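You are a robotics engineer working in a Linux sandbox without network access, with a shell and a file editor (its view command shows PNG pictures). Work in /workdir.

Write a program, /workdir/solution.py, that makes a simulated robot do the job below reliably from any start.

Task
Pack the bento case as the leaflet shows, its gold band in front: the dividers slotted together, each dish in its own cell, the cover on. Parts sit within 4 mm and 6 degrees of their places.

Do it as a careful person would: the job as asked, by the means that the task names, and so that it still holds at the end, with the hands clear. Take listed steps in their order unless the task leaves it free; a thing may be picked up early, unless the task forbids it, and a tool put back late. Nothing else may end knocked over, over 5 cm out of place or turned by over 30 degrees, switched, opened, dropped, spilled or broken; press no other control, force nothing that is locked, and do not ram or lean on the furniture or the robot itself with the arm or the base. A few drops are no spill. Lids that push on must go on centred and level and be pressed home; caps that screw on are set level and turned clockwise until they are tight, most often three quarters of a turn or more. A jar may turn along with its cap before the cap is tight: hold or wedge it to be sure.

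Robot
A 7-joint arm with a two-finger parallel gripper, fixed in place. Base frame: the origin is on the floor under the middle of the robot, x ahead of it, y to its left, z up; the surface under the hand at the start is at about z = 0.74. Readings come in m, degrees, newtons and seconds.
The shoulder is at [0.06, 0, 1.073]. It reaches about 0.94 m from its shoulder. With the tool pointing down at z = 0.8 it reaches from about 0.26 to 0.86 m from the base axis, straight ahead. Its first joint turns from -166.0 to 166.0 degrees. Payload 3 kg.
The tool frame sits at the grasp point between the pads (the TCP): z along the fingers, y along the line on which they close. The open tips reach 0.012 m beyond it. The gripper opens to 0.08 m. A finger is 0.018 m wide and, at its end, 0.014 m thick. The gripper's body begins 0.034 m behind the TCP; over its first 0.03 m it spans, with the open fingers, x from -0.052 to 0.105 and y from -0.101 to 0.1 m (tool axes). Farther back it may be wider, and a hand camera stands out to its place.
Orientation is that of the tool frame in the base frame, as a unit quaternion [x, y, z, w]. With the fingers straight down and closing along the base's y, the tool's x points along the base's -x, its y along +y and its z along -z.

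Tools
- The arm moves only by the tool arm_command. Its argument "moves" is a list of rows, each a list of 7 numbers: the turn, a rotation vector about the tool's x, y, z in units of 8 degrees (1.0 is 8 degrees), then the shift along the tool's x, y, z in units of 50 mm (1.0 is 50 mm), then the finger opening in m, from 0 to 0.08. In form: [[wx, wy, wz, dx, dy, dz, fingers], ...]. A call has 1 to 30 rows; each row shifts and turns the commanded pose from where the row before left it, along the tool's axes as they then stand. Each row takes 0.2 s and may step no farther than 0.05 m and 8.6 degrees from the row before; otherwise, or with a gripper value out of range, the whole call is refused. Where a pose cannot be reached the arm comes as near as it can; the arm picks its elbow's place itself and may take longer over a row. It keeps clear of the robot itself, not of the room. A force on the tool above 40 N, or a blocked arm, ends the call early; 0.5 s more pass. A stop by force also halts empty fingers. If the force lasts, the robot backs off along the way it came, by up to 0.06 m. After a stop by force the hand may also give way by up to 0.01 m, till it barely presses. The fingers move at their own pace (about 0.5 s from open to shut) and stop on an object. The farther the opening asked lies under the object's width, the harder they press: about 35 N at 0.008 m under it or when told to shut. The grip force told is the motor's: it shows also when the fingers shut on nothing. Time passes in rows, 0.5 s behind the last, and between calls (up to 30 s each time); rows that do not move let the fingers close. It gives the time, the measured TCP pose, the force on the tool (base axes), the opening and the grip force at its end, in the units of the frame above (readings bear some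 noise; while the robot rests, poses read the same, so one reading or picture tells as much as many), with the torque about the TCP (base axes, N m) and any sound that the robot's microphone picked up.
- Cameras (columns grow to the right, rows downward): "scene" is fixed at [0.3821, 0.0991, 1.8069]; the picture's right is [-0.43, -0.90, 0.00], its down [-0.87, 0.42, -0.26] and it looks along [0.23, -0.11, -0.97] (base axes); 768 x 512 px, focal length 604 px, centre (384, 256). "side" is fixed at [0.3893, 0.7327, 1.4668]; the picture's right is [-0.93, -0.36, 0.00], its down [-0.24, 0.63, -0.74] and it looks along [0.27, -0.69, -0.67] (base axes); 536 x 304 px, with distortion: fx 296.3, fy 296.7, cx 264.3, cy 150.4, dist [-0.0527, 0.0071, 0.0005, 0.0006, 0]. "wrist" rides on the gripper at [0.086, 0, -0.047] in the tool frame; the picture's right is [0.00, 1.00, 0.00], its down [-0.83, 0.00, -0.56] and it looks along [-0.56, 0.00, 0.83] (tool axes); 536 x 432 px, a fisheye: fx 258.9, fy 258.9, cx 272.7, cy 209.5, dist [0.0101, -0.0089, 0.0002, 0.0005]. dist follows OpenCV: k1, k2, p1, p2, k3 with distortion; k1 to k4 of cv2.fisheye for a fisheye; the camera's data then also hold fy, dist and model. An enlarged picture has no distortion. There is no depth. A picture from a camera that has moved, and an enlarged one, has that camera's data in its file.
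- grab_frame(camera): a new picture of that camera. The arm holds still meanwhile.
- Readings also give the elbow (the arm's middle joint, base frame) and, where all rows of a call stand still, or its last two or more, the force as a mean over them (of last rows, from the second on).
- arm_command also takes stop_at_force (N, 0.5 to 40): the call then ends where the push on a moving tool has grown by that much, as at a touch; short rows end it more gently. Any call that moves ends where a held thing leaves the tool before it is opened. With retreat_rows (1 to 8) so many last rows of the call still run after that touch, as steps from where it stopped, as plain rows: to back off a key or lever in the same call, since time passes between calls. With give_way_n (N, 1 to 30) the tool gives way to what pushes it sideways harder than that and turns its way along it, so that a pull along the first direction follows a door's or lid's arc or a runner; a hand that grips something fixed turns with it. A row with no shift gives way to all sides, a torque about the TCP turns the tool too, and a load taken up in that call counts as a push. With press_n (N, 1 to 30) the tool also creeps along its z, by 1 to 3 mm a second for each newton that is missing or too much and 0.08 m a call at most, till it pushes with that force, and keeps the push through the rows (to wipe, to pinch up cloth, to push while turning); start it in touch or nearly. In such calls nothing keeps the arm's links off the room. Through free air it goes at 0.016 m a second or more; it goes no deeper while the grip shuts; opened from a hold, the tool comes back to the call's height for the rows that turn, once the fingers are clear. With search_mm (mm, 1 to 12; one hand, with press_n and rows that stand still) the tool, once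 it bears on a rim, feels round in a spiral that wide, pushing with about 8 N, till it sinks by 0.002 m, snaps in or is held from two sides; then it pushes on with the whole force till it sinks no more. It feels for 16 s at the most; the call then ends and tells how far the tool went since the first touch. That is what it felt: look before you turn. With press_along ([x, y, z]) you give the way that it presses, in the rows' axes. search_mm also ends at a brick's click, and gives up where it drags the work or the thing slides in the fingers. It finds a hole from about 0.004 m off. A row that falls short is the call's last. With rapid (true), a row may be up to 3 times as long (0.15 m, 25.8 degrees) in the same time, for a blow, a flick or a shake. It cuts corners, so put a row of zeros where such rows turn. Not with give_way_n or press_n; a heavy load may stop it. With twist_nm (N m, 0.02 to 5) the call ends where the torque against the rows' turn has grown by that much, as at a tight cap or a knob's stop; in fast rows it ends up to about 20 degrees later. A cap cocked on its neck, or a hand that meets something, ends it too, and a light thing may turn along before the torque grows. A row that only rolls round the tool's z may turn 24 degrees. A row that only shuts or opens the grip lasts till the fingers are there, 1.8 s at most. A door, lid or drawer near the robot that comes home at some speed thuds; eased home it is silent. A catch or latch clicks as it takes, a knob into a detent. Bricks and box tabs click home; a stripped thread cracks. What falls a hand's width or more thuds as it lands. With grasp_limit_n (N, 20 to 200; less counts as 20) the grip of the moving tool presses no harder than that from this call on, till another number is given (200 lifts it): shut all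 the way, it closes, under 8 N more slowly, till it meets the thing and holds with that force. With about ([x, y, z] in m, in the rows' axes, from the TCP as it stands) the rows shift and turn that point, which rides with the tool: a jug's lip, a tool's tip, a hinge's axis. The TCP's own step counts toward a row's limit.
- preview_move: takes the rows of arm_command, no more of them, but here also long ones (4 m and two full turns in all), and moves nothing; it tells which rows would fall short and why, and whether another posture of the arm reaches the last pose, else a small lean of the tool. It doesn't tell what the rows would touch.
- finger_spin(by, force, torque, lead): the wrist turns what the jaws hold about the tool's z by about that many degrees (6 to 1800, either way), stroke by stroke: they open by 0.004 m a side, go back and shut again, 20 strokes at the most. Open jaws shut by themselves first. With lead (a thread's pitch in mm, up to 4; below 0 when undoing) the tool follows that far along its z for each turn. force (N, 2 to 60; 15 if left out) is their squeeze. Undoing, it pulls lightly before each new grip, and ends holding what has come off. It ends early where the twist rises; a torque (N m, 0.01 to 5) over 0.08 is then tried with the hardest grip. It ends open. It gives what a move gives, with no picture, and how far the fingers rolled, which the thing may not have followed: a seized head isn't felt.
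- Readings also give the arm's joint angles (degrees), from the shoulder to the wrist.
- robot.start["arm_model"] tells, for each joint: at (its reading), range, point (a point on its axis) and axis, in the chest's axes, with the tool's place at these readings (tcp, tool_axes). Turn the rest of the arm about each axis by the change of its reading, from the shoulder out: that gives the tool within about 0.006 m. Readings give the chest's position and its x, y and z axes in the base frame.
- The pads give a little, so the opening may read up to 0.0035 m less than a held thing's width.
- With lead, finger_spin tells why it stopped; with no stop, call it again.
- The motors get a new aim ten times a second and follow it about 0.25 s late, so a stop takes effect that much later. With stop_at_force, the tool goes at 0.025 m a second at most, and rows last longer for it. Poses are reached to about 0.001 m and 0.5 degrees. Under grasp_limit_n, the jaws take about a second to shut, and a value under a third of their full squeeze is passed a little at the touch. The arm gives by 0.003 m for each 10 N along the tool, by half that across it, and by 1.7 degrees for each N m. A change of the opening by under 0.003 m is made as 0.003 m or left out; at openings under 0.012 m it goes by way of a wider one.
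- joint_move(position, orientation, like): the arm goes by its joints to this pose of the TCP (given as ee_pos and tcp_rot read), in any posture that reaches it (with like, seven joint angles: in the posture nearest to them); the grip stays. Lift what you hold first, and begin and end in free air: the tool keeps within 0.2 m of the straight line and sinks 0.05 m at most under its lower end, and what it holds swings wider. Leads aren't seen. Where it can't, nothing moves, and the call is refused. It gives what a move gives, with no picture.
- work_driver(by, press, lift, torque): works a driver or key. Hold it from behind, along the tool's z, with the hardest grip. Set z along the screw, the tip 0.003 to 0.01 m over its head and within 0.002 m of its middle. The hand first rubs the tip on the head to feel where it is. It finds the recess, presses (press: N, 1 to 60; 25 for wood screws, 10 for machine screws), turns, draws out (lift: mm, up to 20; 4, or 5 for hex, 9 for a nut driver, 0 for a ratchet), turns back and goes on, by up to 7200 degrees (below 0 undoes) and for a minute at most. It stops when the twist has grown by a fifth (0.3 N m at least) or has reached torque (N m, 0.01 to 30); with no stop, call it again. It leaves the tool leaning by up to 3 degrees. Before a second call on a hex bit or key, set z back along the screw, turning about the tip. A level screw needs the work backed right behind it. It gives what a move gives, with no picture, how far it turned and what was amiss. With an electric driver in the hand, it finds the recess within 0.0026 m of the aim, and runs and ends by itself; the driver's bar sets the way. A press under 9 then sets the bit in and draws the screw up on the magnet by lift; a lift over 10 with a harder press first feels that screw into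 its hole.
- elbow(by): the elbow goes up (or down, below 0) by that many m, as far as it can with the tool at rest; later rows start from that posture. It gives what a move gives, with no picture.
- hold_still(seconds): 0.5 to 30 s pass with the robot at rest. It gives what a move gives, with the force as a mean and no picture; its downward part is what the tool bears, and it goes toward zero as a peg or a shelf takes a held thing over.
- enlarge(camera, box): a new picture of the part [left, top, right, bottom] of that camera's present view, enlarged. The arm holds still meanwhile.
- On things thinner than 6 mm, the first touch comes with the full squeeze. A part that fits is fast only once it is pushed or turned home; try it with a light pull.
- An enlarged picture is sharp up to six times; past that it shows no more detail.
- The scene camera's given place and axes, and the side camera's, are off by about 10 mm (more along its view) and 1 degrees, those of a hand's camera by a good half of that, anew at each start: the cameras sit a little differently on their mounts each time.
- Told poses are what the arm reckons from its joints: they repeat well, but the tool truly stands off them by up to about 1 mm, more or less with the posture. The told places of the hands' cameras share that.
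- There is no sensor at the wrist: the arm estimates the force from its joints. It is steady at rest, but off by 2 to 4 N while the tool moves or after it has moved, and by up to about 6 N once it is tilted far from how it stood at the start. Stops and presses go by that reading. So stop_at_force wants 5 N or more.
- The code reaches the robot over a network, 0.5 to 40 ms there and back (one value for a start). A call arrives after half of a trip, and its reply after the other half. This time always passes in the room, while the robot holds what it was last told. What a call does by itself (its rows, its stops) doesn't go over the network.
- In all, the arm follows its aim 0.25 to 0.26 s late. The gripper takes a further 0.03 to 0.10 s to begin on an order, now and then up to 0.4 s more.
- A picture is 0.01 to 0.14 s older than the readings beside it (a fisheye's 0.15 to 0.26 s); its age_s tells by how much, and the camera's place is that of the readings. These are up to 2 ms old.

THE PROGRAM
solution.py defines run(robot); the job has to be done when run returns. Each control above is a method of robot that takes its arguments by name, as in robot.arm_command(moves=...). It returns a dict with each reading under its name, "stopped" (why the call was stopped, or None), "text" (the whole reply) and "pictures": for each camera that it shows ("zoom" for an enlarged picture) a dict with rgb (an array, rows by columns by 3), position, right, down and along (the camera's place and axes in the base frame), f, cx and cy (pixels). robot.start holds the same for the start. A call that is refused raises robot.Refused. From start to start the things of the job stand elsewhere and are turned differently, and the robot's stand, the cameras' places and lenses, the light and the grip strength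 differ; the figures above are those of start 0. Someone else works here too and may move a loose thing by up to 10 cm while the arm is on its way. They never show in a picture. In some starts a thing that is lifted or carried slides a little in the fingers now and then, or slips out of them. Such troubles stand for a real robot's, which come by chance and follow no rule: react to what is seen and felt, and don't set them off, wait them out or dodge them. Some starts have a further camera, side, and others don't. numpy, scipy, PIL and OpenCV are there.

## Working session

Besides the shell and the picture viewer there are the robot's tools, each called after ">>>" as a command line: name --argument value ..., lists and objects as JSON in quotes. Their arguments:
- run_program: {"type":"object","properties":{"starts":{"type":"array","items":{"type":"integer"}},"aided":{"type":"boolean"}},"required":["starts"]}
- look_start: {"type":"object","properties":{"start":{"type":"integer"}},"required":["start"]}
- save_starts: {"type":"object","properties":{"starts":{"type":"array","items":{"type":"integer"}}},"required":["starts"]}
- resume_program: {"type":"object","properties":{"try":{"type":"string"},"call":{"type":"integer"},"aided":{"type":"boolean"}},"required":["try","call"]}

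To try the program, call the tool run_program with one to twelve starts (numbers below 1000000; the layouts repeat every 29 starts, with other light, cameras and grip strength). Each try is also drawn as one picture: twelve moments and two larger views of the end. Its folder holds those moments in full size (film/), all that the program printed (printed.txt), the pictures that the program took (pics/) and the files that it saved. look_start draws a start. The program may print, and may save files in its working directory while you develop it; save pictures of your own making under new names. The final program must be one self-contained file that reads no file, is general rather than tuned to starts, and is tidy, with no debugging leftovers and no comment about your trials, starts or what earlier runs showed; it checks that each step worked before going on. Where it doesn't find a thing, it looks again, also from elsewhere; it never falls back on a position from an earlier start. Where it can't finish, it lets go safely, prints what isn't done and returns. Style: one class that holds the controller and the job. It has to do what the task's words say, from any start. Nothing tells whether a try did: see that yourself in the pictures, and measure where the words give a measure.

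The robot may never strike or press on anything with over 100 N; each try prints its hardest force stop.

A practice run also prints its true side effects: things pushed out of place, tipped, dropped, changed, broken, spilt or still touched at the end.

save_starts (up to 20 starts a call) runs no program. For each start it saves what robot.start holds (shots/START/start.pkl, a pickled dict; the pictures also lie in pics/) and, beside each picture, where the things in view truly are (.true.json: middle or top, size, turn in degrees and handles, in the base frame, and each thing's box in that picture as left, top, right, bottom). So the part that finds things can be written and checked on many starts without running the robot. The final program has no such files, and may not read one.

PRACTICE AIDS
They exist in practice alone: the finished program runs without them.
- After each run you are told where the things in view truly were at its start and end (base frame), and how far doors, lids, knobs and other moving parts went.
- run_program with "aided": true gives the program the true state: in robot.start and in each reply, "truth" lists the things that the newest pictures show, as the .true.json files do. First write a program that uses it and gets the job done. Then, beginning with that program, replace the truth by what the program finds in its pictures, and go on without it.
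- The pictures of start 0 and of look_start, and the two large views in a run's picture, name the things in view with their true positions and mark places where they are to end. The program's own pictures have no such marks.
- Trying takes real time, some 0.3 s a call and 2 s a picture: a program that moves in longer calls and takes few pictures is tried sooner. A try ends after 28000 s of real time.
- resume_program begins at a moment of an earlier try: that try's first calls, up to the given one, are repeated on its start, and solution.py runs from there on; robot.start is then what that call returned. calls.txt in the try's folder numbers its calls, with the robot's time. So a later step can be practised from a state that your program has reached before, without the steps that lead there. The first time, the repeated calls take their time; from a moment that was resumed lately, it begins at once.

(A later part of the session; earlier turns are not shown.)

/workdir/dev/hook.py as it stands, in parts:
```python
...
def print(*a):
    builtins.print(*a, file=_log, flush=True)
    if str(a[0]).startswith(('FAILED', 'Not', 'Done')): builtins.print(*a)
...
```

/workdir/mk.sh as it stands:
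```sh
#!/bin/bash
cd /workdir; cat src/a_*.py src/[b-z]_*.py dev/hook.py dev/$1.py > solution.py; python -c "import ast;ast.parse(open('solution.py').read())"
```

>>> run_program --starts '[200,201,202,203,204,205,206,207,208,209,210,211]'

```text
start 200: the program ran to its end; ended at 507 s after 347 calls; force stops 0; side effects: none; picture: runs/038_start200/film.png
truly, at the start (base frame, m): bento case middle [0.652, -0.045, 0.756], turned -90.0 degrees; long green divider middle [0.683, 0.352, 0.761], turned -1.0 degrees; short pale divider middle [0.684, 0.406, 0.761], turned -1.0 degrees; long green divider middle [0.683, 0.325, 0.761], turned -1.0 degrees; short pale divider middle [0.684, 0.379, 0.761], turned -1.0 degrees; clear cover middle [0.68, 0.191, 0.79], turned -91.0 degrees; blue omelette dish middle [0.675, -0.408, 0.764], turned -90.0 degrees; yellow black bean dish middle [0.749, -0.252, 0.764], turned -90.0 degrees; green radish dish middle [0.601, -0.33, 0.764], turned -90.0 degrees; teal carrot dish middle [0.749, -0.408, 0.764], turned -90.0 degrees; purple knotweed dish middle [0.601, -0.252, 0.764], turned -90.0 degrees; white pork dish middle [0.749, -0.33, 0.764], turned -90.0 degrees; pink soy bean dish middle [0.601, -0.408, 0.764], turned -90.0 degrees; brown rice dish middle [0.675, -0.252, 0.764], turned -90.0 degrees; orange plum dish middle [0.675, -0.33, 0.764], turned -90.0 degrees; divider board middle [0.681, 0.256, 0.749], turned -91.0 degrees
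truly, at the end (base frame, m): bento case middle [0.652, -0.046, 0.756], turned -90.0 degrees; long green divider middle [0.68, -0.046, 0.76], turned 90.0 degrees; short pale divider middle [0.652, -0.076, 0.76], turned 0.0 degrees; long green divider middle [0.624, -0.046, 0.76], turned 90.0 degrees; short pale divider middle [0.652, -0.015, 0.76], turned 0.0 degrees; clear cover middle [0.653, -0.045, 0.789], turned -90.0 degrees; blue omelette dish middle [0.709, 0.015, 0.77], turned -90.0 degrees; yellow black bean dish middle [0.708, -0.045, 0.77], turned -89.0 degrees; green radish dish middle [0.71, -0.107, 0.77], turned -89.0 degrees; teal carrot dish middle [0.652, 0.015, 0.77], turned -90.0 degrees; purple knotweed dish middle [0.652, -0.047, 0.77], turned -90.0 degrees; white pork dish middle [0.652, -0.106, 0.77], turned -91.0 degrees; pink soy bean dish middle [0.596, 0.015, 0.77], turned -90.0 degrees; brown rice dish middle [0.597, -0.047, 0.77], turned -89.0 degrees; orange plum dish middle [0.597, -0.107, 0.77], turned -90.0 degrees; bento leaflet middle [0.944, -0.046, 0.873], turned -87.0 degrees
Done: the bento case is packed.

start 201: the program ran to its end; ended at 502 s after 343 calls; force stops 0; side effects: none; picture: runs/038_start201/film.png
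truly, at the start (base frame, m): bento case middle [0.537, 0.46, 0.756], turned -45.0 degrees; long green divider middle [0.228, 0.729, 0.761], turned 54.0 degrees; short pale divider middle [0.184, 0.76, 0.761], turned 54.0 degrees; long green divider middle [0.25, 0.713, 0.761], turned 54.0 degrees; short pale divider middle [0.206, 0.744, 0.761], turned 54.0 degrees; clear cover middle [0.359, 0.635, 0.79], turned -36.0 degrees; blue omelette dish middle [0.795, 0.22, 0.764], turned -44.0 degrees; yellow black bean dish middle [0.734, 0.381, 0.764], turned -44.0 degrees; green radish dish middle [0.688, 0.22, 0.764], turned -44.0 degrees; teal carrot dish middle [0.846, 0.273, 0.764], turned -44.0 degrees; purple knotweed dish middle [0.631, 0.274, 0.764], turned -44.0 degrees; white pork dish middle [0.79, 0.327, 0.764], turned -44.0 degrees; pink soy bean dish middle [0.744, 0.166, 0.764], turned -44.0 degrees; brown rice dish middle [0.683, 0.328, 0.764], turned -44.0 degrees; orange plum dish middle [0.739, 0.274, 0.764], turned -44.0 degrees
truly, at the end (base frame, m): bento case middle [0.542, 0.461, 0.756], turned -45.0 degrees; long green divider middle [0.522, 0.442, 0.76], turned 135.0 degrees; short pale divider middle [0.564, 0.439, 0.76], turned 45.0 degrees; long green divider middle [0.562, 0.481, 0.76], turned 135.0 degrees; short pale divider middle [0.52, 0.483, 0.76], turned 45.0 degrees; clear cover middle [0.543, 0.461, 0.789], turned -46.0 degrees; blue omelette dish middle [0.541, 0.544, 0.77], turned -46.0 degrees; yellow black bean dish middle [0.583, 0.501, 0.77], turned -45.0 degrees; green radish dish middle [0.626, 0.457, 0.77], turned -45.0 degrees; teal carrot dish middle [0.5, 0.506, 0.77], turned -45.0 degrees; purple knotweed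 dish middle [0.542, 0.461, 0.77], turned -45.0 degrees; white pork dish middle [0.585, 0.418, 0.77], turned -46.0 degrees; pink soy bean dish middle [0.46, 0.466, 0.77], turned -46.0 degrees; brown rice dish middle [0.503, 0.421, 0.77], turned -45.0 degrees; orange plum dish middle [0.545, 0.378, 0.77], turned -45.0 degrees; bento leaflet middle [0.766, 0.621, 0.873], turned -38.0 degrees
Done: the bento case is packed.

start 202: the program ran to its end; ended at 525 s after 362 calls; force stops 0; side effects: none; picture: runs/038_start202/film.png
truly, at the start (base frame, m): bento case middle [0.613, -0.016, 0.756], turned -90.0 degrees; long green divider middle [0.585, 0.394, 0.761], turned 4.0 degrees; short pale divider middle [0.582, 0.448, 0.761], turned 4.0 degrees; long green divider middle [0.587, 0.367, 0.761], turned 4.0 degrees; short pale divider middle [0.583, 0.421, 0.761], turned 4.0 degrees; clear cover middle [0.596, 0.233, 0.79], turned -86.0 degrees; blue omelette dish middle [0.605, -0.368, 0.764], turned -97.0 degrees; yellow black bean dish middle [0.698, -0.223, 0.764], turned -97.0 degrees; green radish dish middle [0.541, -0.281, 0.764], turned -97.0 degrees; teal carrot dish middle [0.678, -0.378, 0.764], turned -97.0 degrees; purple knotweed dish middle [0.551, -0.204, 0.764], turned -97.0 degrees; white pork dish middle [0.688, -0.3, 0.764], turned -97.0 degrees; pink soy bean dish middle [0.531, -0.359, 0.764], turned -97.0 degrees; brown rice dish middle [0.624, -0.213, 0.764], turned -97.0 degrees; orange plum dish middle [0.615, -0.291, 0.764], turned -97.0 degrees; divider board middle [0.592, 0.298, 0.749], turned -86.0 degrees
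truly, at the end (base frame, m): bento case middle [0.616, -0.018, 0.756], turned -89.0 degrees; long green divider middle [0.587, -0.019, 0.76], turned 91.0 degrees; short pale divider middle [0.616, -0.048, 0.76], turned 1.0 degrees; long green divider middle [0.644, -0.018, 0.76], turned 91.0 degrees; short pale divider middle [0.616, 0.013, 0.76], turned 1.0 degrees; clear cover middle [0.617, -0.018, 0.789], turned -89.0 degrees; blue omelette dish middle [0.673, 0.044, 0.77], turned -90.0 degrees; yellow black bean dish middle [0.674, -0.017, 0.77], turned -89.0 degrees; green radish dish middle [0.674, -0.079, 0.77], turned -88.0 degrees; teal carrot dish middle [0.615, 0.044, 0.77], turned -89.0 degrees; purple knotweed dish middle [0.616, -0.018, 0.77], turned -88.0 degrees; white pork dish middle [0.617, -0.078, 0.77], turned -88.0 degrees; pink soy bean dish middle [0.56, 0.042, 0.77], turned -89.0 degrees; brown rice dish middle [0.558, -0.019, 0.77], turned -89.0 degrees; orange plum dish middle [0.561, -0.079, 0.77], turned -88.0 degrees; bento leaflet middle [0.894, -0.015, 0.873], turned -90.0 degrees
Done: the bento case is packed.

start 203: the program ran to its end; ended at 481 s after 331 calls; force stops 0; side effects: none; picture: runs/038_start203/film.png
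truly, at the start (base frame, m): bento case middle [0.633, -0.018, 0.756], turned -95.0 degrees; long green divider middle [0.698, 0.396, 0.761], turned -2.0 degrees; short pale divider middle [0.699, 0.45, 0.761], turned -2.0 degrees; long green divider middle [0.697, 0.369, 0.761], turned -2.0 degrees; short pale divider middle [0.698, 0.423, 0.761], turned -2.0 degrees; clear cover middle [0.679, 0.227, 0.79], turned 174.0 degrees; blue omelette dish middle [0.659, -0.362, 0.764], turned -91.0 degrees; yellow black bean dish middle [0.735, -0.208, 0.764], turned -91.0 degrees; green radish dish middle [0.586, -0.283, 0.764], turned -91.0 degrees; teal carrot dish middle [0.733, -0.364, 0.764], turned -91.0 degrees; purple knotweed dish middle [0.587, -0.205, 0.764], turned -91.0 degrees; white pork dish middle [0.734, -0.286, 0.764], turned -91.0 degrees; pink soy bean dish middle [0.585, -0.361, 0.764], turned -91.0 degrees; brown rice dish middle [0.661, -0.206, 0.764], turned -91.0 degrees; orange plum dish middle [0.66, -0.284, 0.764], turned -91.0 degrees
truly, at the end (base frame, m): bento case middle [0.635, -0.023, 0.756], turned -94.0 degrees; long green divider middle [0.607, -0.021, 0.76], turned 86.0 degrees; short pale divider middle [0.633, -0.053, 0.76], turned -4.0 degrees; long green divider middle [0.663, -0.025, 0.76], turned 86.0 degrees; short pale divider middle [0.638, 0.008, 0.76], turned -4.0 degrees; clear cover middle [0.636, -0.023, 0.789], turned 86.0 degrees; blue omelette dish middle [0.696, 0.035, 0.77], turned -95.0 degrees; yellow black bean dish middle [0.692, -0.028, 0.77], turned -95.0 degrees; green radish dish middle [0.687, -0.089, 0.77], turned -95.0 degrees; teal carrot dish middle [0.641, 0.038, 0.77], turned -94.0 degrees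; purple knotweed dish middle [0.635, -0.023, 0.77], turned -93.0 degrees; white pork dish middle [0.631, -0.083, 0.77], turned -95.0 degrees; pink soy bean dish middle [0.582, 0.041, 0.77], turned -94.0 degrees; brown rice dish middle [0.58, -0.02, 0.77], turned -95.0 degrees; orange plum dish middle [0.575, -0.08, 0.77], turned -95.0 degrees; bento leaflet middle [0.932, 0.009, 0.873], turned -90.0 degrees
Done: the bento case is packed.

start 204: the program ran to its end; ended at 513 s after 344 calls; force stops 0; side effects: none; picture: runs/038_start204/film.png
truly, at the start (base frame, m): bento case middle [0.537, 0.46, 0.756], turned -45.0 degrees; long green divider middle [0.252, 0.745, 0.761], turned 51.0 degrees; short pale divider middle [0.21, 0.779, 0.761], turned 51.0 degrees; long green divider middle [0.273, 0.728, 0.761], turned 51.0 degrees; short pale divider middle [0.231, 0.762, 0.761], turned 51.0 degrees; clear cover middle [0.377, 0.644, 0.79], turned -39.0 degrees; blue omelette dish middle [0.79, 0.207, 0.764], turned -54.0 degrees; yellow black bean dish middle [0.759, 0.377, 0.764], turned -54.0 degrees; green radish dish middle [0.684, 0.227, 0.764], turned -54.0 degrees; teal carrot dish middle [0.85, 0.25, 0.764], turned -54.0 degrees; purple knotweed dish middle [0.638, 0.29, 0.764], turned -54.0 degrees; white pork dish middle [0.804, 0.314, 0.764], turned -54.0 degrees; pink soy bean dish middle [0.73, 0.164, 0.764], turned -54.0 degrees; brown rice dish middle [0.699, 0.334, 0.764], turned -54.0 degrees; orange plum dish middle [0.744, 0.27, 0.764], turned -54.0 degrees; divider board middle [0.327, 0.685, 0.749], turned -39.0 degrees
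truly, at the end (base frame, m): bento case middle [0.542, 0.46, 0.756], turned -45.0 degrees; long green divider middle [0.522, 0.44, 0.76], turned 135.0 degrees; short pale divider middle [0.563, 0.439, 0.76], turned 45.0 degrees; long green divider middle [0.562, 0.48, 0.76], turned 135.0 degrees; short pale divider middle [0.52, 0.482, 0.76], turned 45.0 degrees; clear cover middle [0.541, 0.46, 0.789], turned -45.0 degrees; blue omelette dish middle [0.539, 0.544, 0.77], turned -46.0 degrees; yellow black bean dish middle [0.582, 0.501, 0.77], turned -45.0 degrees; green radish dish middle [0.625, 0.458, 0.77], turned -44.0 degrees; teal carrot dish middle [0.498, 0.504, 0.77], turned -45.0 degrees; purple knotweed dish middle [0.542, 0.461, 0.77], turned -45.0 degrees; white pork dish middle [0.585, 0.418, 0.77], turned -44.0 degrees; pink soy bean dish middle [0.46, 0.465, 0.77], turned -45.0 degrees; brown rice dish middle [0.503, 0.42, 0.77], turned -44.0 degrees; orange plum dish middle [0.546, 0.377, 0.77], turned -44.0 degrees; bento leaflet middle [0.752, 0.647, 0.873], turned -46.0 degrees
Done: the bento case is packed.

start 205: the program ran to its end; ended at 500 s after 344 calls; force stops 0; side effects: none; picture: runs/038_start205/film.png
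truly, at the start (base frame, m): bento case middle [0.647, -0.071, 0.756], turned -87.0 degrees; long green divider middle [0.707, 0.343, 0.761], turned -1.0 degrees; short pale divider middle [0.708, 0.397, 0.761], turned -1.0 degrees; long green divider middle [0.707, 0.316, 0.761], turned -1.0 degrees; short pale divider middle [0.708, 0.37, 0.761], turned -1.0 degrees; clear cover middle [0.705, 0.182, 0.79], turned -91.0 degrees; blue omelette dish middle [0.659, -0.421, 0.764], turned -86.0 degrees; yellow black bean dish middle [0.723, -0.261, 0.764], turned -86.0 degrees; green radish dish middle [0.58, -0.348, 0.764], turned -86.0 degrees; teal carrot dish middle [0.733, -0.416, 0.764], turned -86.0 degrees; purple knotweed dish middle [0.575, -0.27, 0.764], turned -86.0 degrees; white pork dish middle [0.728, -0.339, 0.764], turned -86.0 degrees; pink soy bean dish middle [0.585, -0.426, 0.764], turned -86.0 degrees; brown rice dish middle [0.649, -0.265, 0.764], turned -86.0 degrees; orange plum dish middle [0.661, -0.327, 0.764], turned -171.0 degrees; divider board middle [0.706, 0.247, 0.749], turned -91.0 degrees
truly, at the end (base frame, m): bento case middle [0.65, -0.074, 0.756], turned -87.0 degrees; long green divider middle [0.622, -0.075, 0.76], turned 93.0 degrees; short pale divider middle [0.652, -0.104, 0.76], turned 3.0 degrees; long green divider middle [0.678, -0.072, 0.76], turned 93.0 degrees; short pale divider middle [0.649, -0.043, 0.76], turned 3.0 degrees; clear cover middle [0.651, -0.074, 0.789], turned -87.0 degrees; blue omelette dish middle [0.704, -0.01, 0.77], turned -87.0 degrees; yellow black bean dish middle [0.707, -0.071, 0.77], turned -87.0 degrees; green radish dish middle [0.71, -0.133, 0.77], turned -87.0 degrees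; teal carrot dish middle [0.648, -0.013, 0.77], turned -87.0 degrees; purple knotweed dish middle [0.649, -0.074, 0.77], turned -87.0 degrees; white pork dish middle [0.654, -0.136, 0.77], turned -87.0 degrees; pink soy bean dish middle [0.591, -0.016, 0.77], turned -86.0 degrees; brown rice dish middle [0.595, -0.077, 0.77], turned -85.0 degrees; orange plum dish middle [0.597, -0.138, 0.77], turned -89.0 degrees; bento leaflet middle [0.946, -0.064, 0.873], turned -90.0 degrees
Done: the bento case is packed.

start 206: the program ran to its end; ended at 486 s after 332 calls; force stops 0; side effects: none; picture: runs/038_start206/film.png
truly, at the start (base frame, m): bento case middle [0.604, -0.008, 0.756], turned -91.0 degrees; long green divider middle [0.615, 0.396, 0.761], turned -2.0 degrees; short pale divider middle [0.617, 0.449, 0.761], turned -2.0 degrees; long green divider middle [0.614, 0.369, 0.761], turned -2.0 degrees; short pale divider middle [0.616, 0.422, 0.761], turned -2.0 degrees; clear cover middle [0.609, 0.235, 0.79], turned -92.0 degrees; blue omelette dish middle [0.617, -0.361, 0.764], turned -82.0 degrees; yellow black bean dish middle [0.668, -0.196, 0.764], turned -82.0 degrees; green radish dish middle [0.533, -0.294, 0.764], turned -82.0 degrees; teal carrot dish middle [0.69, -0.351, 0.764], turned -82.0 degrees; purple knotweed dish middle [0.522, -0.217, 0.764], turned -82.0 degrees; white pork dish middle [0.679, -0.274, 0.764], turned -82.0 degrees; pink soy bean dish middle [0.544, -0.372, 0.764], turned -82.0 degrees; brown rice dish middle [0.595, -0.207, 0.764], turned -82.0 degrees; orange plum dish middle [0.606, -0.284, 0.764], turned -82.0 degrees
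truly, at the end (base frame, m): bento case middle [0.606, -0.008, 0.756], turned -92.0 degrees; long green divider middle [0.579, -0.007, 0.76], turned 88.0 degrees; short pale divider middle [0.606, -0.038, 0.76], turned -2.0 degrees; long green divider middle [0.635, -0.008, 0.76], turned 88.0 degrees; short pale divider middle [0.608, 0.023, 0.76], turned -2.0 degrees; clear cover middle [0.606, -0.008, 0.789], turned -91.0 degrees; blue omelette dish middle [0.663, 0.05, 0.77], turned -92.0 degrees; yellow black bean dish middle [0.665, -0.008, 0.77], turned -92.0 degrees; green radish dish middle [0.662, -0.07, 0.77], turned -92.0 degrees; teal carrot dish middle [0.61, 0.053, 0.77], turned -90.0 degrees; purple knotweed dish middle [0.607, -0.008, 0.77], turned -92.0 degrees; white pork dish middle [0.605, -0.07, 0.77], turned -92.0 degrees; pink soy bean dish middle [0.551, 0.053, 0.77], turned -92.0 degrees; brown rice dish middle [0.552, -0.005, 0.77], turned -92.0 degrees; orange plum dish middle [0.549, -0.068, 0.77], turned -92.0 degrees; bento leaflet middle [0.872, -0.009, 0.873], turned -90.0 degrees
Done: the bento case is packed.

start 207: the program ran to its end; ended at 530 s after 359 calls; force stops 0; side effects: none; picture: runs/038_start207/film.png
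truly, at the start (base frame, m): bento case middle [0.523, 0.456, 0.756], turned -45.0 degrees; long green divider middle [0.24, 0.735, 0.761], turned 44.0 degrees; short pale divider middle [0.203, 0.774, 0.761], turned 44.0 degrees; long green divider middle [0.259, 0.715, 0.761], turned 44.0 degrees; short pale divider middle [0.222, 0.754, 0.761], turned 44.0 degrees; clear cover middle [0.352, 0.619, 0.79], turned -46.0 degrees; blue omelette dish middle [0.79, 0.216, 0.764], turned -52.0 degrees; yellow black bean dish middle [0.751, 0.384, 0.764], turned -52.0 degrees; green radish dish middle [0.683, 0.231, 0.764], turned -52.0 degrees; teal carrot dish middle [0.848, 0.262, 0.764], turned -52.0 degrees; purple knotweed dish middle [0.635, 0.292, 0.764], turned -52.0 degrees; white pork dish middle [0.799, 0.323, 0.764], turned -52.0 degrees; pink soy bean dish middle [0.732, 0.17, 0.764], turned -52.0 degrees; brown rice dish middle [0.693, 0.338, 0.764], turned -52.0 degrees; orange plum dish middle [0.741, 0.277, 0.764], turned -52.0 degrees; divider board middle [0.307, 0.666, 0.749], turned -46.0 degrees
truly, at the end (base frame, m): bento case middle [0.525, 0.454, 0.756], turned -45.0 degrees; long green divider middle [0.505, 0.434, 0.76], turned 135.0 degrees; short pale divider middle [0.546, 0.433, 0.76], turned 45.0 degrees; long green divider middle [0.544, 0.474, 0.76], turned 135.0 degrees; short pale divider middle [0.502, 0.476, 0.76], turned 45.0 degrees; clear cover middle [0.525, 0.454, 0.789], turned -45.0 degrees; blue omelette dish middle [0.521, 0.538, 0.77], turned -46.0 degrees; yellow black bean dish middle [0.564, 0.494, 0.77], turned -43.0 degrees; green radish dish middle [0.608, 0.451, 0.77], turned -44.0 degrees; teal carrot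 dish middle [0.481, 0.496, 0.77], turned -44.0 degrees; purple knotweed dish middle [0.525, 0.454, 0.77], turned -44.0 degrees; white pork dish middle [0.57, 0.411, 0.77], turned -46.0 degrees; pink soy bean dish middle [0.442, 0.456, 0.77], turned -45.0 degrees; brown rice dish middle [0.485, 0.414, 0.77], turned -44.0 degrees; orange plum dish middle [0.529, 0.371, 0.77], turned -44.0 degrees; bento leaflet middle [0.724, 0.67, 0.873], turned -49.0 degrees
Done: the bento case is packed.

start 208: the program ran to its end; ended at 505 s after 344 calls; force stops 0; side effects: none; picture: runs/038_start208/film.png
truly, at the start (base frame, m): bento case middle [0.613, -0.115, 0.756], turned -88.0 degrees; long green divider middle [0.609, 0.298, 0.761], turned -5.0 degrees; short pale divider middle [0.614, 0.352, 0.761], turned -5.0 degrees; long green divider middle [0.606, 0.272, 0.761], turned -5.0 degrees; short pale divider middle [0.612, 0.325, 0.761], turned -5.0 degrees; clear cover middle [0.594, 0.138, 0.79], turned -95.0 degrees; blue omelette dish middle [0.602, -0.467, 0.764], turned -95.0 degrees; yellow black bean dish middle [0.69, -0.318, 0.764], turned -95.0 degrees; green radish dish middle [0.535, -0.382, 0.764], turned -95.0 degrees; teal carrot dish middle [0.676, -0.473, 0.764], turned -95.0 degrees; purple knotweed dish middle [0.542, -0.305, 0.764], turned -95.0 degrees; white pork dish middle [0.683, -0.396, 0.764], turned -95.0 degrees; pink soy bean dish middle [0.528, -0.46, 0.764], turned -95.0 degrees; brown rice dish middle [0.616, -0.311, 0.764], turned -95.0 degrees; orange plum dish middle [0.609, -0.389, 0.764], turned -95.0 degrees; divider board middle [0.6, 0.203, 0.749], turned -95.0 degrees
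truly, at the end (base frame, m): bento case middle [0.612, -0.115, 0.756], turned -88.0 degrees; long green divider middle [0.584, -0.115, 0.76], turned 92.0 degrees; short pale divider middle [0.613, -0.145, 0.76], turned 2.0 degrees; long green divider middle [0.64, -0.113, 0.76], turned 92.0 degrees; short pale divider middle [0.612, -0.083, 0.76], turned 2.0 degrees; clear cover middle [0.613, -0.114, 0.789], turned -89.0 degrees; blue omelette dish middle [0.668, -0.052, 0.77], turned -90.0 degrees; yellow black bean dish middle [0.669, -0.113, 0.77], turned -88.0 degrees; green radish dish middle [0.671, -0.174, 0.77], turned -88.0 degrees; teal carrot dish middle [0.611, -0.053, 0.77], turned -88.0 degrees; purple knotweed dish middle [0.613, -0.115, 0.77], turned -88.0 degrees; white pork dish middle [0.614, -0.176, 0.77], turned -89.0 degrees; pink soy bean dish middle [0.555, -0.055, 0.77], turned -89.0 degrees; brown rice dish middle [0.557, -0.117, 0.77], turned -95.0 degrees; orange plum dish middle [0.558, -0.177, 0.77], turned -89.0 degrees; bento leaflet middle [0.898, -0.078, 0.873], turned -88.0 degrees
Done: the bento case is packed.

start 209: the program ran to its end; ended at 486 s after 332 calls; force stops 0; side effects: none; picture: runs/038_start209/film.png
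truly, at the start (base frame, m): bento case middle [0.615, -0.159, 0.756], turned -87.0 degrees; long green divider middle [0.646, 0.248, 0.761], turned 0.0 degrees; short pale divider middle [0.646, 0.302, 0.761], turned 0.0 degrees; long green divider middle [0.646, 0.221, 0.761], turned 0.0 degrees; short pale divider middle [0.646, 0.275, 0.761], turned 0.0 degrees; clear cover middle [0.645, 0.087, 0.79], turned -90.0 degrees; blue omelette dish middle [0.626, -0.515, 0.764], turned -89.0 degrees; yellow black bean dish middle [0.698, -0.358, 0.764], turned -89.0 degrees; green radish dish middle [0.551, -0.437, 0.764], turned -89.0 degrees; teal carrot dish middle [0.7, -0.514, 0.764], turned -89.0 degrees; purple knotweed dish middle [0.55, -0.359, 0.764], turned -89.0 degrees; white pork dish middle [0.699, -0.436, 0.764], turned -89.0 degrees; pink soy bean dish middle [0.552, -0.515, 0.764], turned -89.0 degrees; brown rice dish middle [0.624, -0.359, 0.764], turned -89.0 degrees; orange plum dish middle [0.625, -0.437, 0.764], turned -89.0 degrees; divider board middle [0.646, 0.152, 0.749], turned -90.0 degrees
truly, at the end (base frame, m): bento case middle [0.618, -0.161, 0.756], turned -88.0 degrees; long green divider middle [0.589, -0.162, 0.76], turned 92.0 degrees; short pale divider middle [0.619, -0.191, 0.76], turned 2.0 degrees; long green divider middle [0.646, -0.159, 0.76], turned 92.0 degrees; short pale divider middle [0.616, -0.13, 0.76], turned 2.0 degrees; clear cover middle [0.618, -0.161, 0.789], turned -88.0 degrees; blue omelette dish middle [0.671, -0.098, 0.77], turned -88.0 degrees; yellow black bean dish middle [0.673, -0.158, 0.77], turned -87.0 degrees; green radish dish middle [0.678, -0.22, 0.77], turned -87.0 degrees;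 teal carrot dish middle [0.616, -0.099, 0.77], turned -88.0 degrees; purple knotweed dish middle [0.617, -0.162, 0.77], turned -87.0 degrees; white pork dish middle [0.621, -0.222, 0.77], turned -87.0 degrees; pink soy bean dish middle [0.559, -0.103, 0.77], turned -89.0 degrees; brown rice dish middle [0.561, -0.163, 0.77], turned -87.0 degrees; orange plum dish middle [0.564, -0.225, 0.77], turned -88.0 degrees; bento leaflet middle [0.87, -0.124, 0.873], turned -90.0 degrees
Done: the bento case is packed.

start 210: the program ran to its end; ended at 550 s after 379 calls; force stops 0; side effects: none; picture: runs/038_start210/film.png
truly, at the start (base frame, m): bento case middle [0.595, -0.108, 0.756], turned -87.0 degrees; long green divider middle [0.615, 0.301, 0.761], turned 0.0 degrees; short pale divider middle [0.615, 0.355, 0.761], turned 0.0 degrees; long green divider middle [0.615, 0.274, 0.761], turned 0.0 degrees; short pale divider middle [0.615, 0.328, 0.761], turned 0.0 degrees; clear cover middle [0.615, 0.14, 0.79], turned -90.0 degrees; blue omelette dish middle [0.62, -0.477, 0.764], turned -90.0 degrees; yellow black bean dish middle [0.693, -0.32, 0.764], turned -90.0 degrees; green radish dish middle [0.545, -0.399, 0.764], turned -90.0 degrees; teal carrot dish middle [0.694, -0.476, 0.764], turned -90.0 degrees; purple knotweed dish middle [0.545, -0.321, 0.764], turned -90.0 degrees; white pork dish middle [0.693, -0.398, 0.764], turned -90.0 degrees; pink soy bean dish middle [0.546, -0.477, 0.764], turned -90.0 degrees; brown rice dish middle [0.619, -0.321, 0.764], turned -90.0 degrees; orange plum dish middle [0.619, -0.399, 0.764], turned -90.0 degrees; divider board middle [0.615, 0.205, 0.749], turned -90.0 degrees
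truly, at the end (base frame, m): bento case middle [0.596, -0.109, 0.756], turned -87.0 degrees; long green divider middle [0.568, -0.11, 0.76], turned 93.0 degrees; short pale divider middle [0.598, -0.139, 0.76], turned 3.0 degrees; long green divider middle [0.624, -0.107, 0.76], turned 93.0 degrees; short pale divider middle [0.594, -0.078, 0.76], turned 3.0 degrees; clear cover middle [0.597, -0.108, 0.789], turned -87.0 degrees; blue omelette dish middle [0.649, -0.045, 0.77], turned -88.0 degrees; yellow black bean dish middle [0.653, -0.104, 0.77], turned -86.0 degrees; green radish dish middle [0.656, -0.167, 0.77], turned -85.0 degrees; teal carrot dish middle [0.593, -0.048, 0.77], turned -87.0 degrees; purple knotweed dish middle [0.598, -0.108, 0.77], turned -87.0 degrees; white pork dish middle [0.599, -0.17, 0.77], turned -87.0 degrees; pink soy bean dish middle [0.536, -0.052, 0.77], turned -88.0 degrees; brown rice dish middle [0.541, -0.112, 0.77], turned -86.0 degrees; orange plum dish middle [0.544, -0.173, 0.77], turned -87.0 degrees; bento leaflet middle [0.899, -0.119, 0.873], turned -91.0 degrees
Done: the bento case is packed.

start 211: the program ran to its end; ended at 506 s after 349 calls; force stops 0; side effects: none; picture: runs/038_start211/film.png
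truly, at the start (base frame, m): bento case middle [0.644, 0.002, 0.756], turned -94.0 degrees; long green divider middle [0.647, 0.404, 0.761], turned 2.0 degrees; short pale divider middle [0.645, 0.458, 0.761], turned 2.0 degrees; long green divider middle [0.648, 0.377, 0.761], turned 2.0 degrees; short pale divider middle [0.646, 0.431, 0.761], turned 2.0 degrees; clear cover middle [0.654, 0.243, 0.79], turned -88.0 degrees; blue omelette dish middle [0.685, -0.37, 0.764], turned -74.0 degrees; yellow black bean dish middle [0.712, -0.2, 0.764], turned -74.0 degrees; green radish dish middle [0.592, -0.316, 0.764], turned -74.0 degrees; teal carrot dish middle [0.756, -0.349, 0.764], turned -74.0 degrees; purple knotweed dish middle [0.57, -0.241, 0.764], turned -74.0 degrees; white pork dish middle [0.734, -0.274, 0.764], turned -74.0 degrees; pink soy bean dish middle [0.614, -0.391, 0.764], turned -74.0 degrees; brown rice dish middle [0.641, -0.22, 0.764], turned -74.0 degrees; orange plum dish middle [0.663, -0.295, 0.764], turned -74.0 degrees; square steel tray middle [0.663, -0.295, 0.75], turned -74.0 degrees
truly, at the end (base frame, m): bento case middle [0.645, -0.001, 0.756], turned -95.0 degrees; long green divider middle [0.617, 0.002, 0.76], turned 85.0 degrees; short pale divider middle [0.643, -0.031, 0.76], turned -5.0 degrees; long green divider middle [0.673, -0.003, 0.76], turned 85.0 degrees; short pale divider middle [0.648, 0.03, 0.76], turned -5.0 degrees; clear cover middle [0.645, 0.0, 0.789], turned -95.0 degrees; blue omelette dish middle [0.707, 0.056, 0.77], turned -95.0 degrees; yellow black bean dish middle [0.702, -0.005, 0.77], turned -93.0 degrees; green radish dish middle [0.697, -0.066, 0.77], turned -93.0 degrees; teal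 carrot dish middle [0.65, 0.06, 0.77], turned -94.0 degrees; purple knotweed dish middle [0.644, -0.002, 0.77], turned -95.0 degrees; white pork dish middle [0.64, -0.06, 0.77], turned -95.0 degrees; pink soy bean dish middle [0.596, 0.066, 0.77], turned -95.0 degrees; brown rice dish middle [0.591, 0.005, 0.77], turned -94.0 degrees; orange plum dish middle [0.585, -0.056, 0.77], turned -95.0 degrees; bento leaflet middle [0.94, -0.013, 0.873], turned -91.0 degrees
Done: the bento case is packed.
```

```bash
cd /workdir && cat > dev/chk.py <<'EOF'
"""Checks pasted true end poses: start; case x y yaw; 4 dividers x y; cover x y yaw; 9 dishes x y yaw (mm, degrees)."""
import sys, numpy as np
CELLS=[(-1,1),(0,1),(1,1),(-1,0),(0,0),(1,0),(-1,-1),(0,-1),(1,-1)]
NAMES='omelette blackbean radish carrot knotweed pork soy rice plum'.split()
for l in sys.stdin:
    if not l.strip(): continue
    p=[np.array(a.split(),float) for a in l.split(';')]
    c=p[1]; a=np.radians(c[2]); R=np.array([[np.cos(a),-np.sin(a)],[np.sin(a),np.cos(a)]])
    loc=lambda xy:(xy-c[:2])@R
    dv=[loc(x) for x in p[2].reshape(4,2)]
    de=[np.hypot(*(np.abs(d)-s)) for d,s in zip(dv,[(0,27.83),(30.33,0)]*2)]
    D=p[4].reshape(9,3); e=[np.hypot(*(loc(d[:2])-np.multiply(k,(60.67,55.83)))) for d,k in zip(D,CELLS)]
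    y=np.abs((D[:,2]-c[2]+180)%360-180)
    print(int(p[0][0]),'div %.1f cover %.1f/%.0f dish %.1f (%s) yaw %.0f (%s)'%(max(de),np.hypot(*loc(p[3][:2])),abs((p[3][2]-c[2]+90)%180-90),max(e),NAMES[np.argmax(e)],y.max(),NAMES[y.argmax()]))
EOF
python dev/chk.py <<'EOF'
200;652 -46 -90;680 -46 652 -76 624 -46 652 -15;653 -45 -90;709 15 -90 708 -45 -89 710 -107 -89 652 15 -90 652 -47 -90 652 -106 -91 596 15 -90 597 -47 -89 597 -107 -90
201;542 461 -45;522 442 564 439 562 481 520 483;543 461 -46;541 544 -46 583 501 -45 626 457 -45 500 506 -45 542 461 -45 585 418 -46 460 466 -46 503 421 -45 545 378 -45
202;616 -18 -89;587 -19 616 -48 644 -18 616 13;617 -18 -89;673 44 -90 674 -17 -89 674 -79 -88 615 44 -89 616 -18 -88 617 -78 -88 560 42 -89 558 -19 -89 561 -79 -88
203;635 -23 -94;607 -21 633 -53 663 -25 638 8;636 -23 86;696 35 -95 692 -28 -95 687 -89 -95 641 38 -94 635 -23 -93 631 -83 -95 582 41 -94 580 -20 -95 575 -80 -95
204;542 460 -45;522 440 563 439 562 480 520 482;541 460 -45;539 544 -46 582 501 -45 625 458 -44 498 504 -45 542 461 -45 585 418 -44 460 465 -45 503 420 -44 546 377 -44
205;650 -74 -87;622 -75 652 -104 678 -72 649 -43;651 -74 -87;704 -10 -87 707 -71 -87 710 -133 -87 648 -13 -87 649 -74 -87 654 -136 -87 591 -16 -86 595 -77 -85 597 -138 -89
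206;606 -8 -92;579 -7 606 -38 635 -8 608 23;606 -8 -91;663 50 -92 665 -8 -92 662 -70 -92 610 53 -90 607 -8 -92 605 -70 -92 551 53 -92 552 -5 -92 549 -68 -92
207;525 454 -45;505 434 546 433 544 474 502 476;525 454 -45;521 538 -46 564 494 -43 608 451 -44 481 496 -44 525 454 -44 570 411 -46 442 456 -45 485 414 -44 529 371 -44
208;612 -115 -88;584 -115 613 -145 640 -113 612 -83;613 -114 -89;668 -52 -90 669 -113 -88 671 -174 -88 611 -53 -88 613 -115 -88 614 -176 -89 555 -55 -89 557 -117 -95 558 -177 -89
209;618 -161 -88;589 -162 619 -191 646 -159 616 -130;618 -161 -88;671 -98 -88 673 -158 -87 678 -220 -87 616 -99 -88 617 -162 -87 621 -222 -87 559 -103 -89 561 -163 -87 564 -225 -88
210;596 -109 -87;568 -110 598 -139 624 -107 594 -78;597 -108 -87;649 -45 -88 653 -104 -86 656 -167 -85 593 -48 -87 598 -108 -87 599 -170 -87 536 -52 -88 541 -112 -86 544 -173 -87
211;645 -1 -95;617 2 643 -31 673 -3 648 30;645 0 -95;707 56 -95 702 -5 -93 697 -66 -93 650 60 -94 644 -2 -95 640 -60 -95 596 66 -95 591 5 -94 585 -56 -95
EOF
cat runs/038_start208/printed.txt; head -5 runs/038_start208/calls.txt; ls runs/038_start208/pics | wc -l; ls runs/038_start208/pics | tail -5
```

```text
200 div 0.7 cover 1.4/0 dish 2.2 (radish) yaw 1 (blackbean)
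201 div 0.8 cover 1.0/1 dish 2.5 (omelette) yaw 1 (omelette)
202 div 1.3 cover 1.0/0 dish 2.3 (omelette) yaw 1 (omelette)
203 div 1.2 cover 1.0/0 dish 1.8 (carrot) yaw 1 (omelette)
204 div 0.8 cover 1.0/0 dish 1.7 (omelette) yaw 1 (omelette)
205 div 0.9 cover 1.0/0 dish 1.7 (radish) yaw 2 (rice)
206 div 1.5 cover 0.0/1 dish 3.7 (blackbean) yaw 2 (carrot)
207 div 1.6 cover 0.0/0 dish 2.1 (pork) yaw 2 (blackbean)
208 div 2.0 cover 1.4/1 dish 2.4 (omelette) yaw 7 (rice)
209 div 1.2 cover 0.0/0 dish 2.1 (radish) yaw 1 (blackbean)
210 div 0.8 cover 1.4/0 dish 2.4 (blackbean) yaw 2 (radish)
211 div 0.9 cover 1.0/0 dish 2.2 (soy) yaw 2 (blackbean)
Done: the bento case is packed.
1 0.1 s enlarge
2 0.1 s enlarge
3 5.3 s joint_move
4 6.9 s hold_still
5 6.9 s enlarge
144
369_zoom.png
377_zoom.json
377_zoom.png
387_zoom.json
387_zoom.png
```

View /workdir/runs/038_start208/film.png

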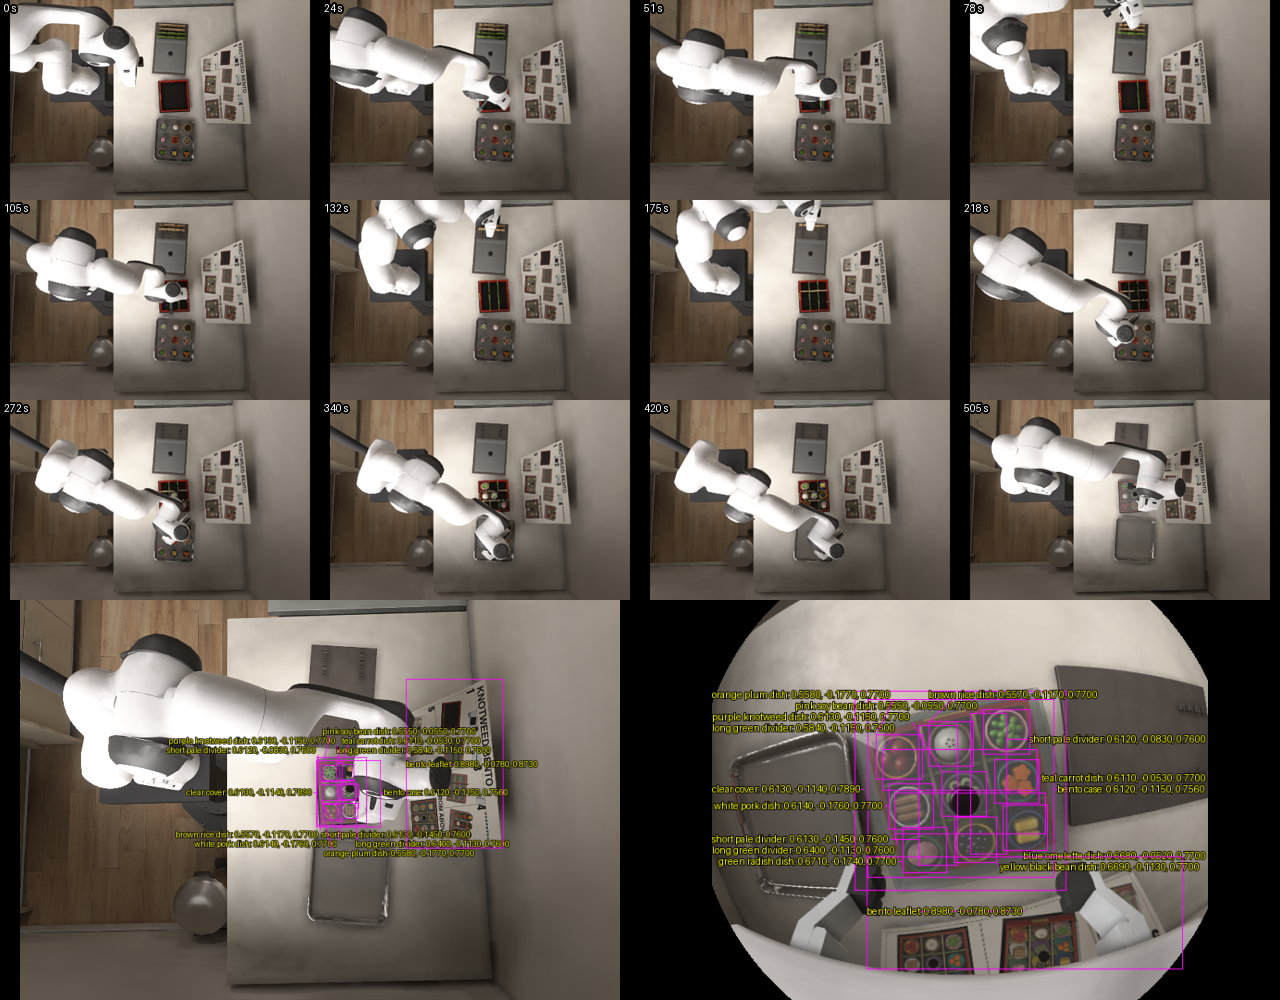

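```bash
cd /workdir && cp solution.py tmp/clean_038.py && ./mk.sh full && echo ok
```

```text
ok
```

>>> run_program --starts '[206,208]' --aided true

```text
start 206: the program ran to its end; ended at 492 s after 346 calls; force stops 0; side effects: none; picture: runs/039_start206/film.png
truly, at the start (base frame, m): bento case middle [0.604, -0.008, 0.756], turned -91.0 degrees; long green divider middle [0.615, 0.396, 0.761], turned -2.0 degrees; short pale divider middle [0.617, 0.449, 0.761], turned -2.0 degrees; long green divider middle [0.614, 0.369, 0.761], turned -2.0 degrees; short pale divider middle [0.616, 0.422, 0.761], turned -2.0 degrees; clear cover middle [0.609, 0.235, 0.79], turned -92.0 degrees; blue omelette dish middle [0.617, -0.361, 0.764], turned -82.0 degrees; yellow black bean dish middle [0.668, -0.196, 0.764], turned -82.0 degrees; green radish dish middle [0.533, -0.294, 0.764], turned -82.0 degrees; teal carrot dish middle [0.69, -0.351, 0.764], turned -82.0 degrees; purple knotweed dish middle [0.522, -0.217, 0.764], turned -82.0 degrees; white pork dish middle [0.679, -0.274, 0.764], turned -82.0 degrees; pink soy bean dish middle [0.544, -0.372, 0.764], turned -82.0 degrees; brown rice dish middle [0.595, -0.207, 0.764], turned -82.0 degrees; orange plum dish middle [0.606, -0.284, 0.764], turned -82.0 degrees
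truly, at the end (base frame, m): bento case middle [0.607, -0.009, 0.756], turned -92.0 degrees; long green divider middle [0.579, -0.008, 0.76], turned 88.0 degrees; short pale divider middle [0.607, -0.04, 0.76], turned -2.0 degrees; long green divider middle [0.635, -0.01, 0.76], turned 88.0 degrees; short pale divider middle [0.609, 0.022, 0.76], turned -2.0 degrees; clear cover middle [0.607, -0.009, 0.789], turned -92.0 degrees; blue omelette dish middle [0.666, 0.05, 0.77], turned -93.0 degrees; yellow black bean dish middle [0.662, -0.012, 0.77], turned -90.0 degrees; green radish dish middle [0.661, -0.072, 0.77], turned -92.0 degrees; teal carrot dish middle [0.61, 0.053, 0.77], turned -90.0 degrees; purple knotweed dish middle [0.608, -0.008, 0.77], turned -92.0 degrees; white pork dish middle [0.606, -0.069, 0.77], turned -92.0 degrees; pink soy bean dish middle [0.552, 0.052, 0.77], turned -93.0 degrees; brown rice dish middle [0.553, -0.006, 0.77], turned -92.0 degrees; orange plum dish middle [0.549, -0.068, 0.77], turned -92.0 degrees; bento leaflet middle [0.872, -0.009, 0.873], turned -90.0 degrees
Done: the bento case is packed.

start 208: the program ran to its end; ended at 512 s after 357 calls; force stops 0; side effects: none; picture: runs/039_start208/film.png
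truly, at the start (base frame, m): bento case middle [0.613, -0.115, 0.756], turned -88.0 degrees; long green divider middle [0.609, 0.298, 0.761], turned -5.0 degrees; short pale divider middle [0.614, 0.352, 0.761], turned -5.0 degrees; long green divider middle [0.606, 0.272, 0.761], turned -5.0 degrees; short pale divider middle [0.612, 0.325, 0.761], turned -5.0 degrees; clear cover middle [0.594, 0.138, 0.79], turned -95.0 degrees; blue omelette dish middle [0.602, -0.467, 0.764], turned -95.0 degrees; yellow black bean dish middle [0.69, -0.318, 0.764], turned -95.0 degrees; green radish dish middle [0.535, -0.382, 0.764], turned -95.0 degrees; teal carrot dish middle [0.676, -0.473, 0.764], turned -95.0 degrees; purple knotweed dish middle [0.542, -0.305, 0.764], turned -95.0 degrees; white pork dish middle [0.683, -0.396, 0.764], turned -95.0 degrees; pink soy bean dish middle [0.528, -0.46, 0.764], turned -95.0 degrees; brown rice dish middle [0.616, -0.311, 0.764], turned -95.0 degrees; orange plum dish middle [0.609, -0.389, 0.764], turned -95.0 degrees; divider board middle [0.6, 0.203, 0.749], turned -95.0 degrees
truly, at the end (base frame, m): bento case middle [0.613, -0.116, 0.756], turned -88.0 degrees; long green divider middle [0.585, -0.117, 0.76], turned 92.0 degrees; short pale divider middle [0.614, -0.146, 0.76], turned 2.0 degrees; long green divider middle [0.641, -0.115, 0.76], turned 92.0 degrees; short pale divider middle [0.612, -0.085, 0.76], turned 2.0 degrees; clear cover middle [0.613, -0.115, 0.789], turned -88.0 degrees; blue omelette dish middle [0.667, -0.053, 0.77], turned -89.0 degrees; yellow black bean dish middle [0.669, -0.113, 0.77], turned -88.0 degrees; green radish dish middle [0.672, -0.176, 0.77], turned -88.0 degrees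; teal carrot dish middle [0.611, -0.055, 0.77], turned -88.0 degrees; purple knotweed dish middle [0.613, -0.116, 0.77], turned -88.0 degrees; white pork dish middle [0.615, -0.176, 0.77], turned -88.0 degrees; pink soy bean dish middle [0.555, -0.056, 0.77], turned -89.0 degrees; brown rice dish middle [0.557, -0.118, 0.77], turned -86.0 degrees; orange plum dish middle [0.559, -0.178, 0.77], turned -89.0 degrees; bento leaflet middle [0.898, -0.078, 0.873], turned -88.0 degrees
Done: the bento case is packed.
```

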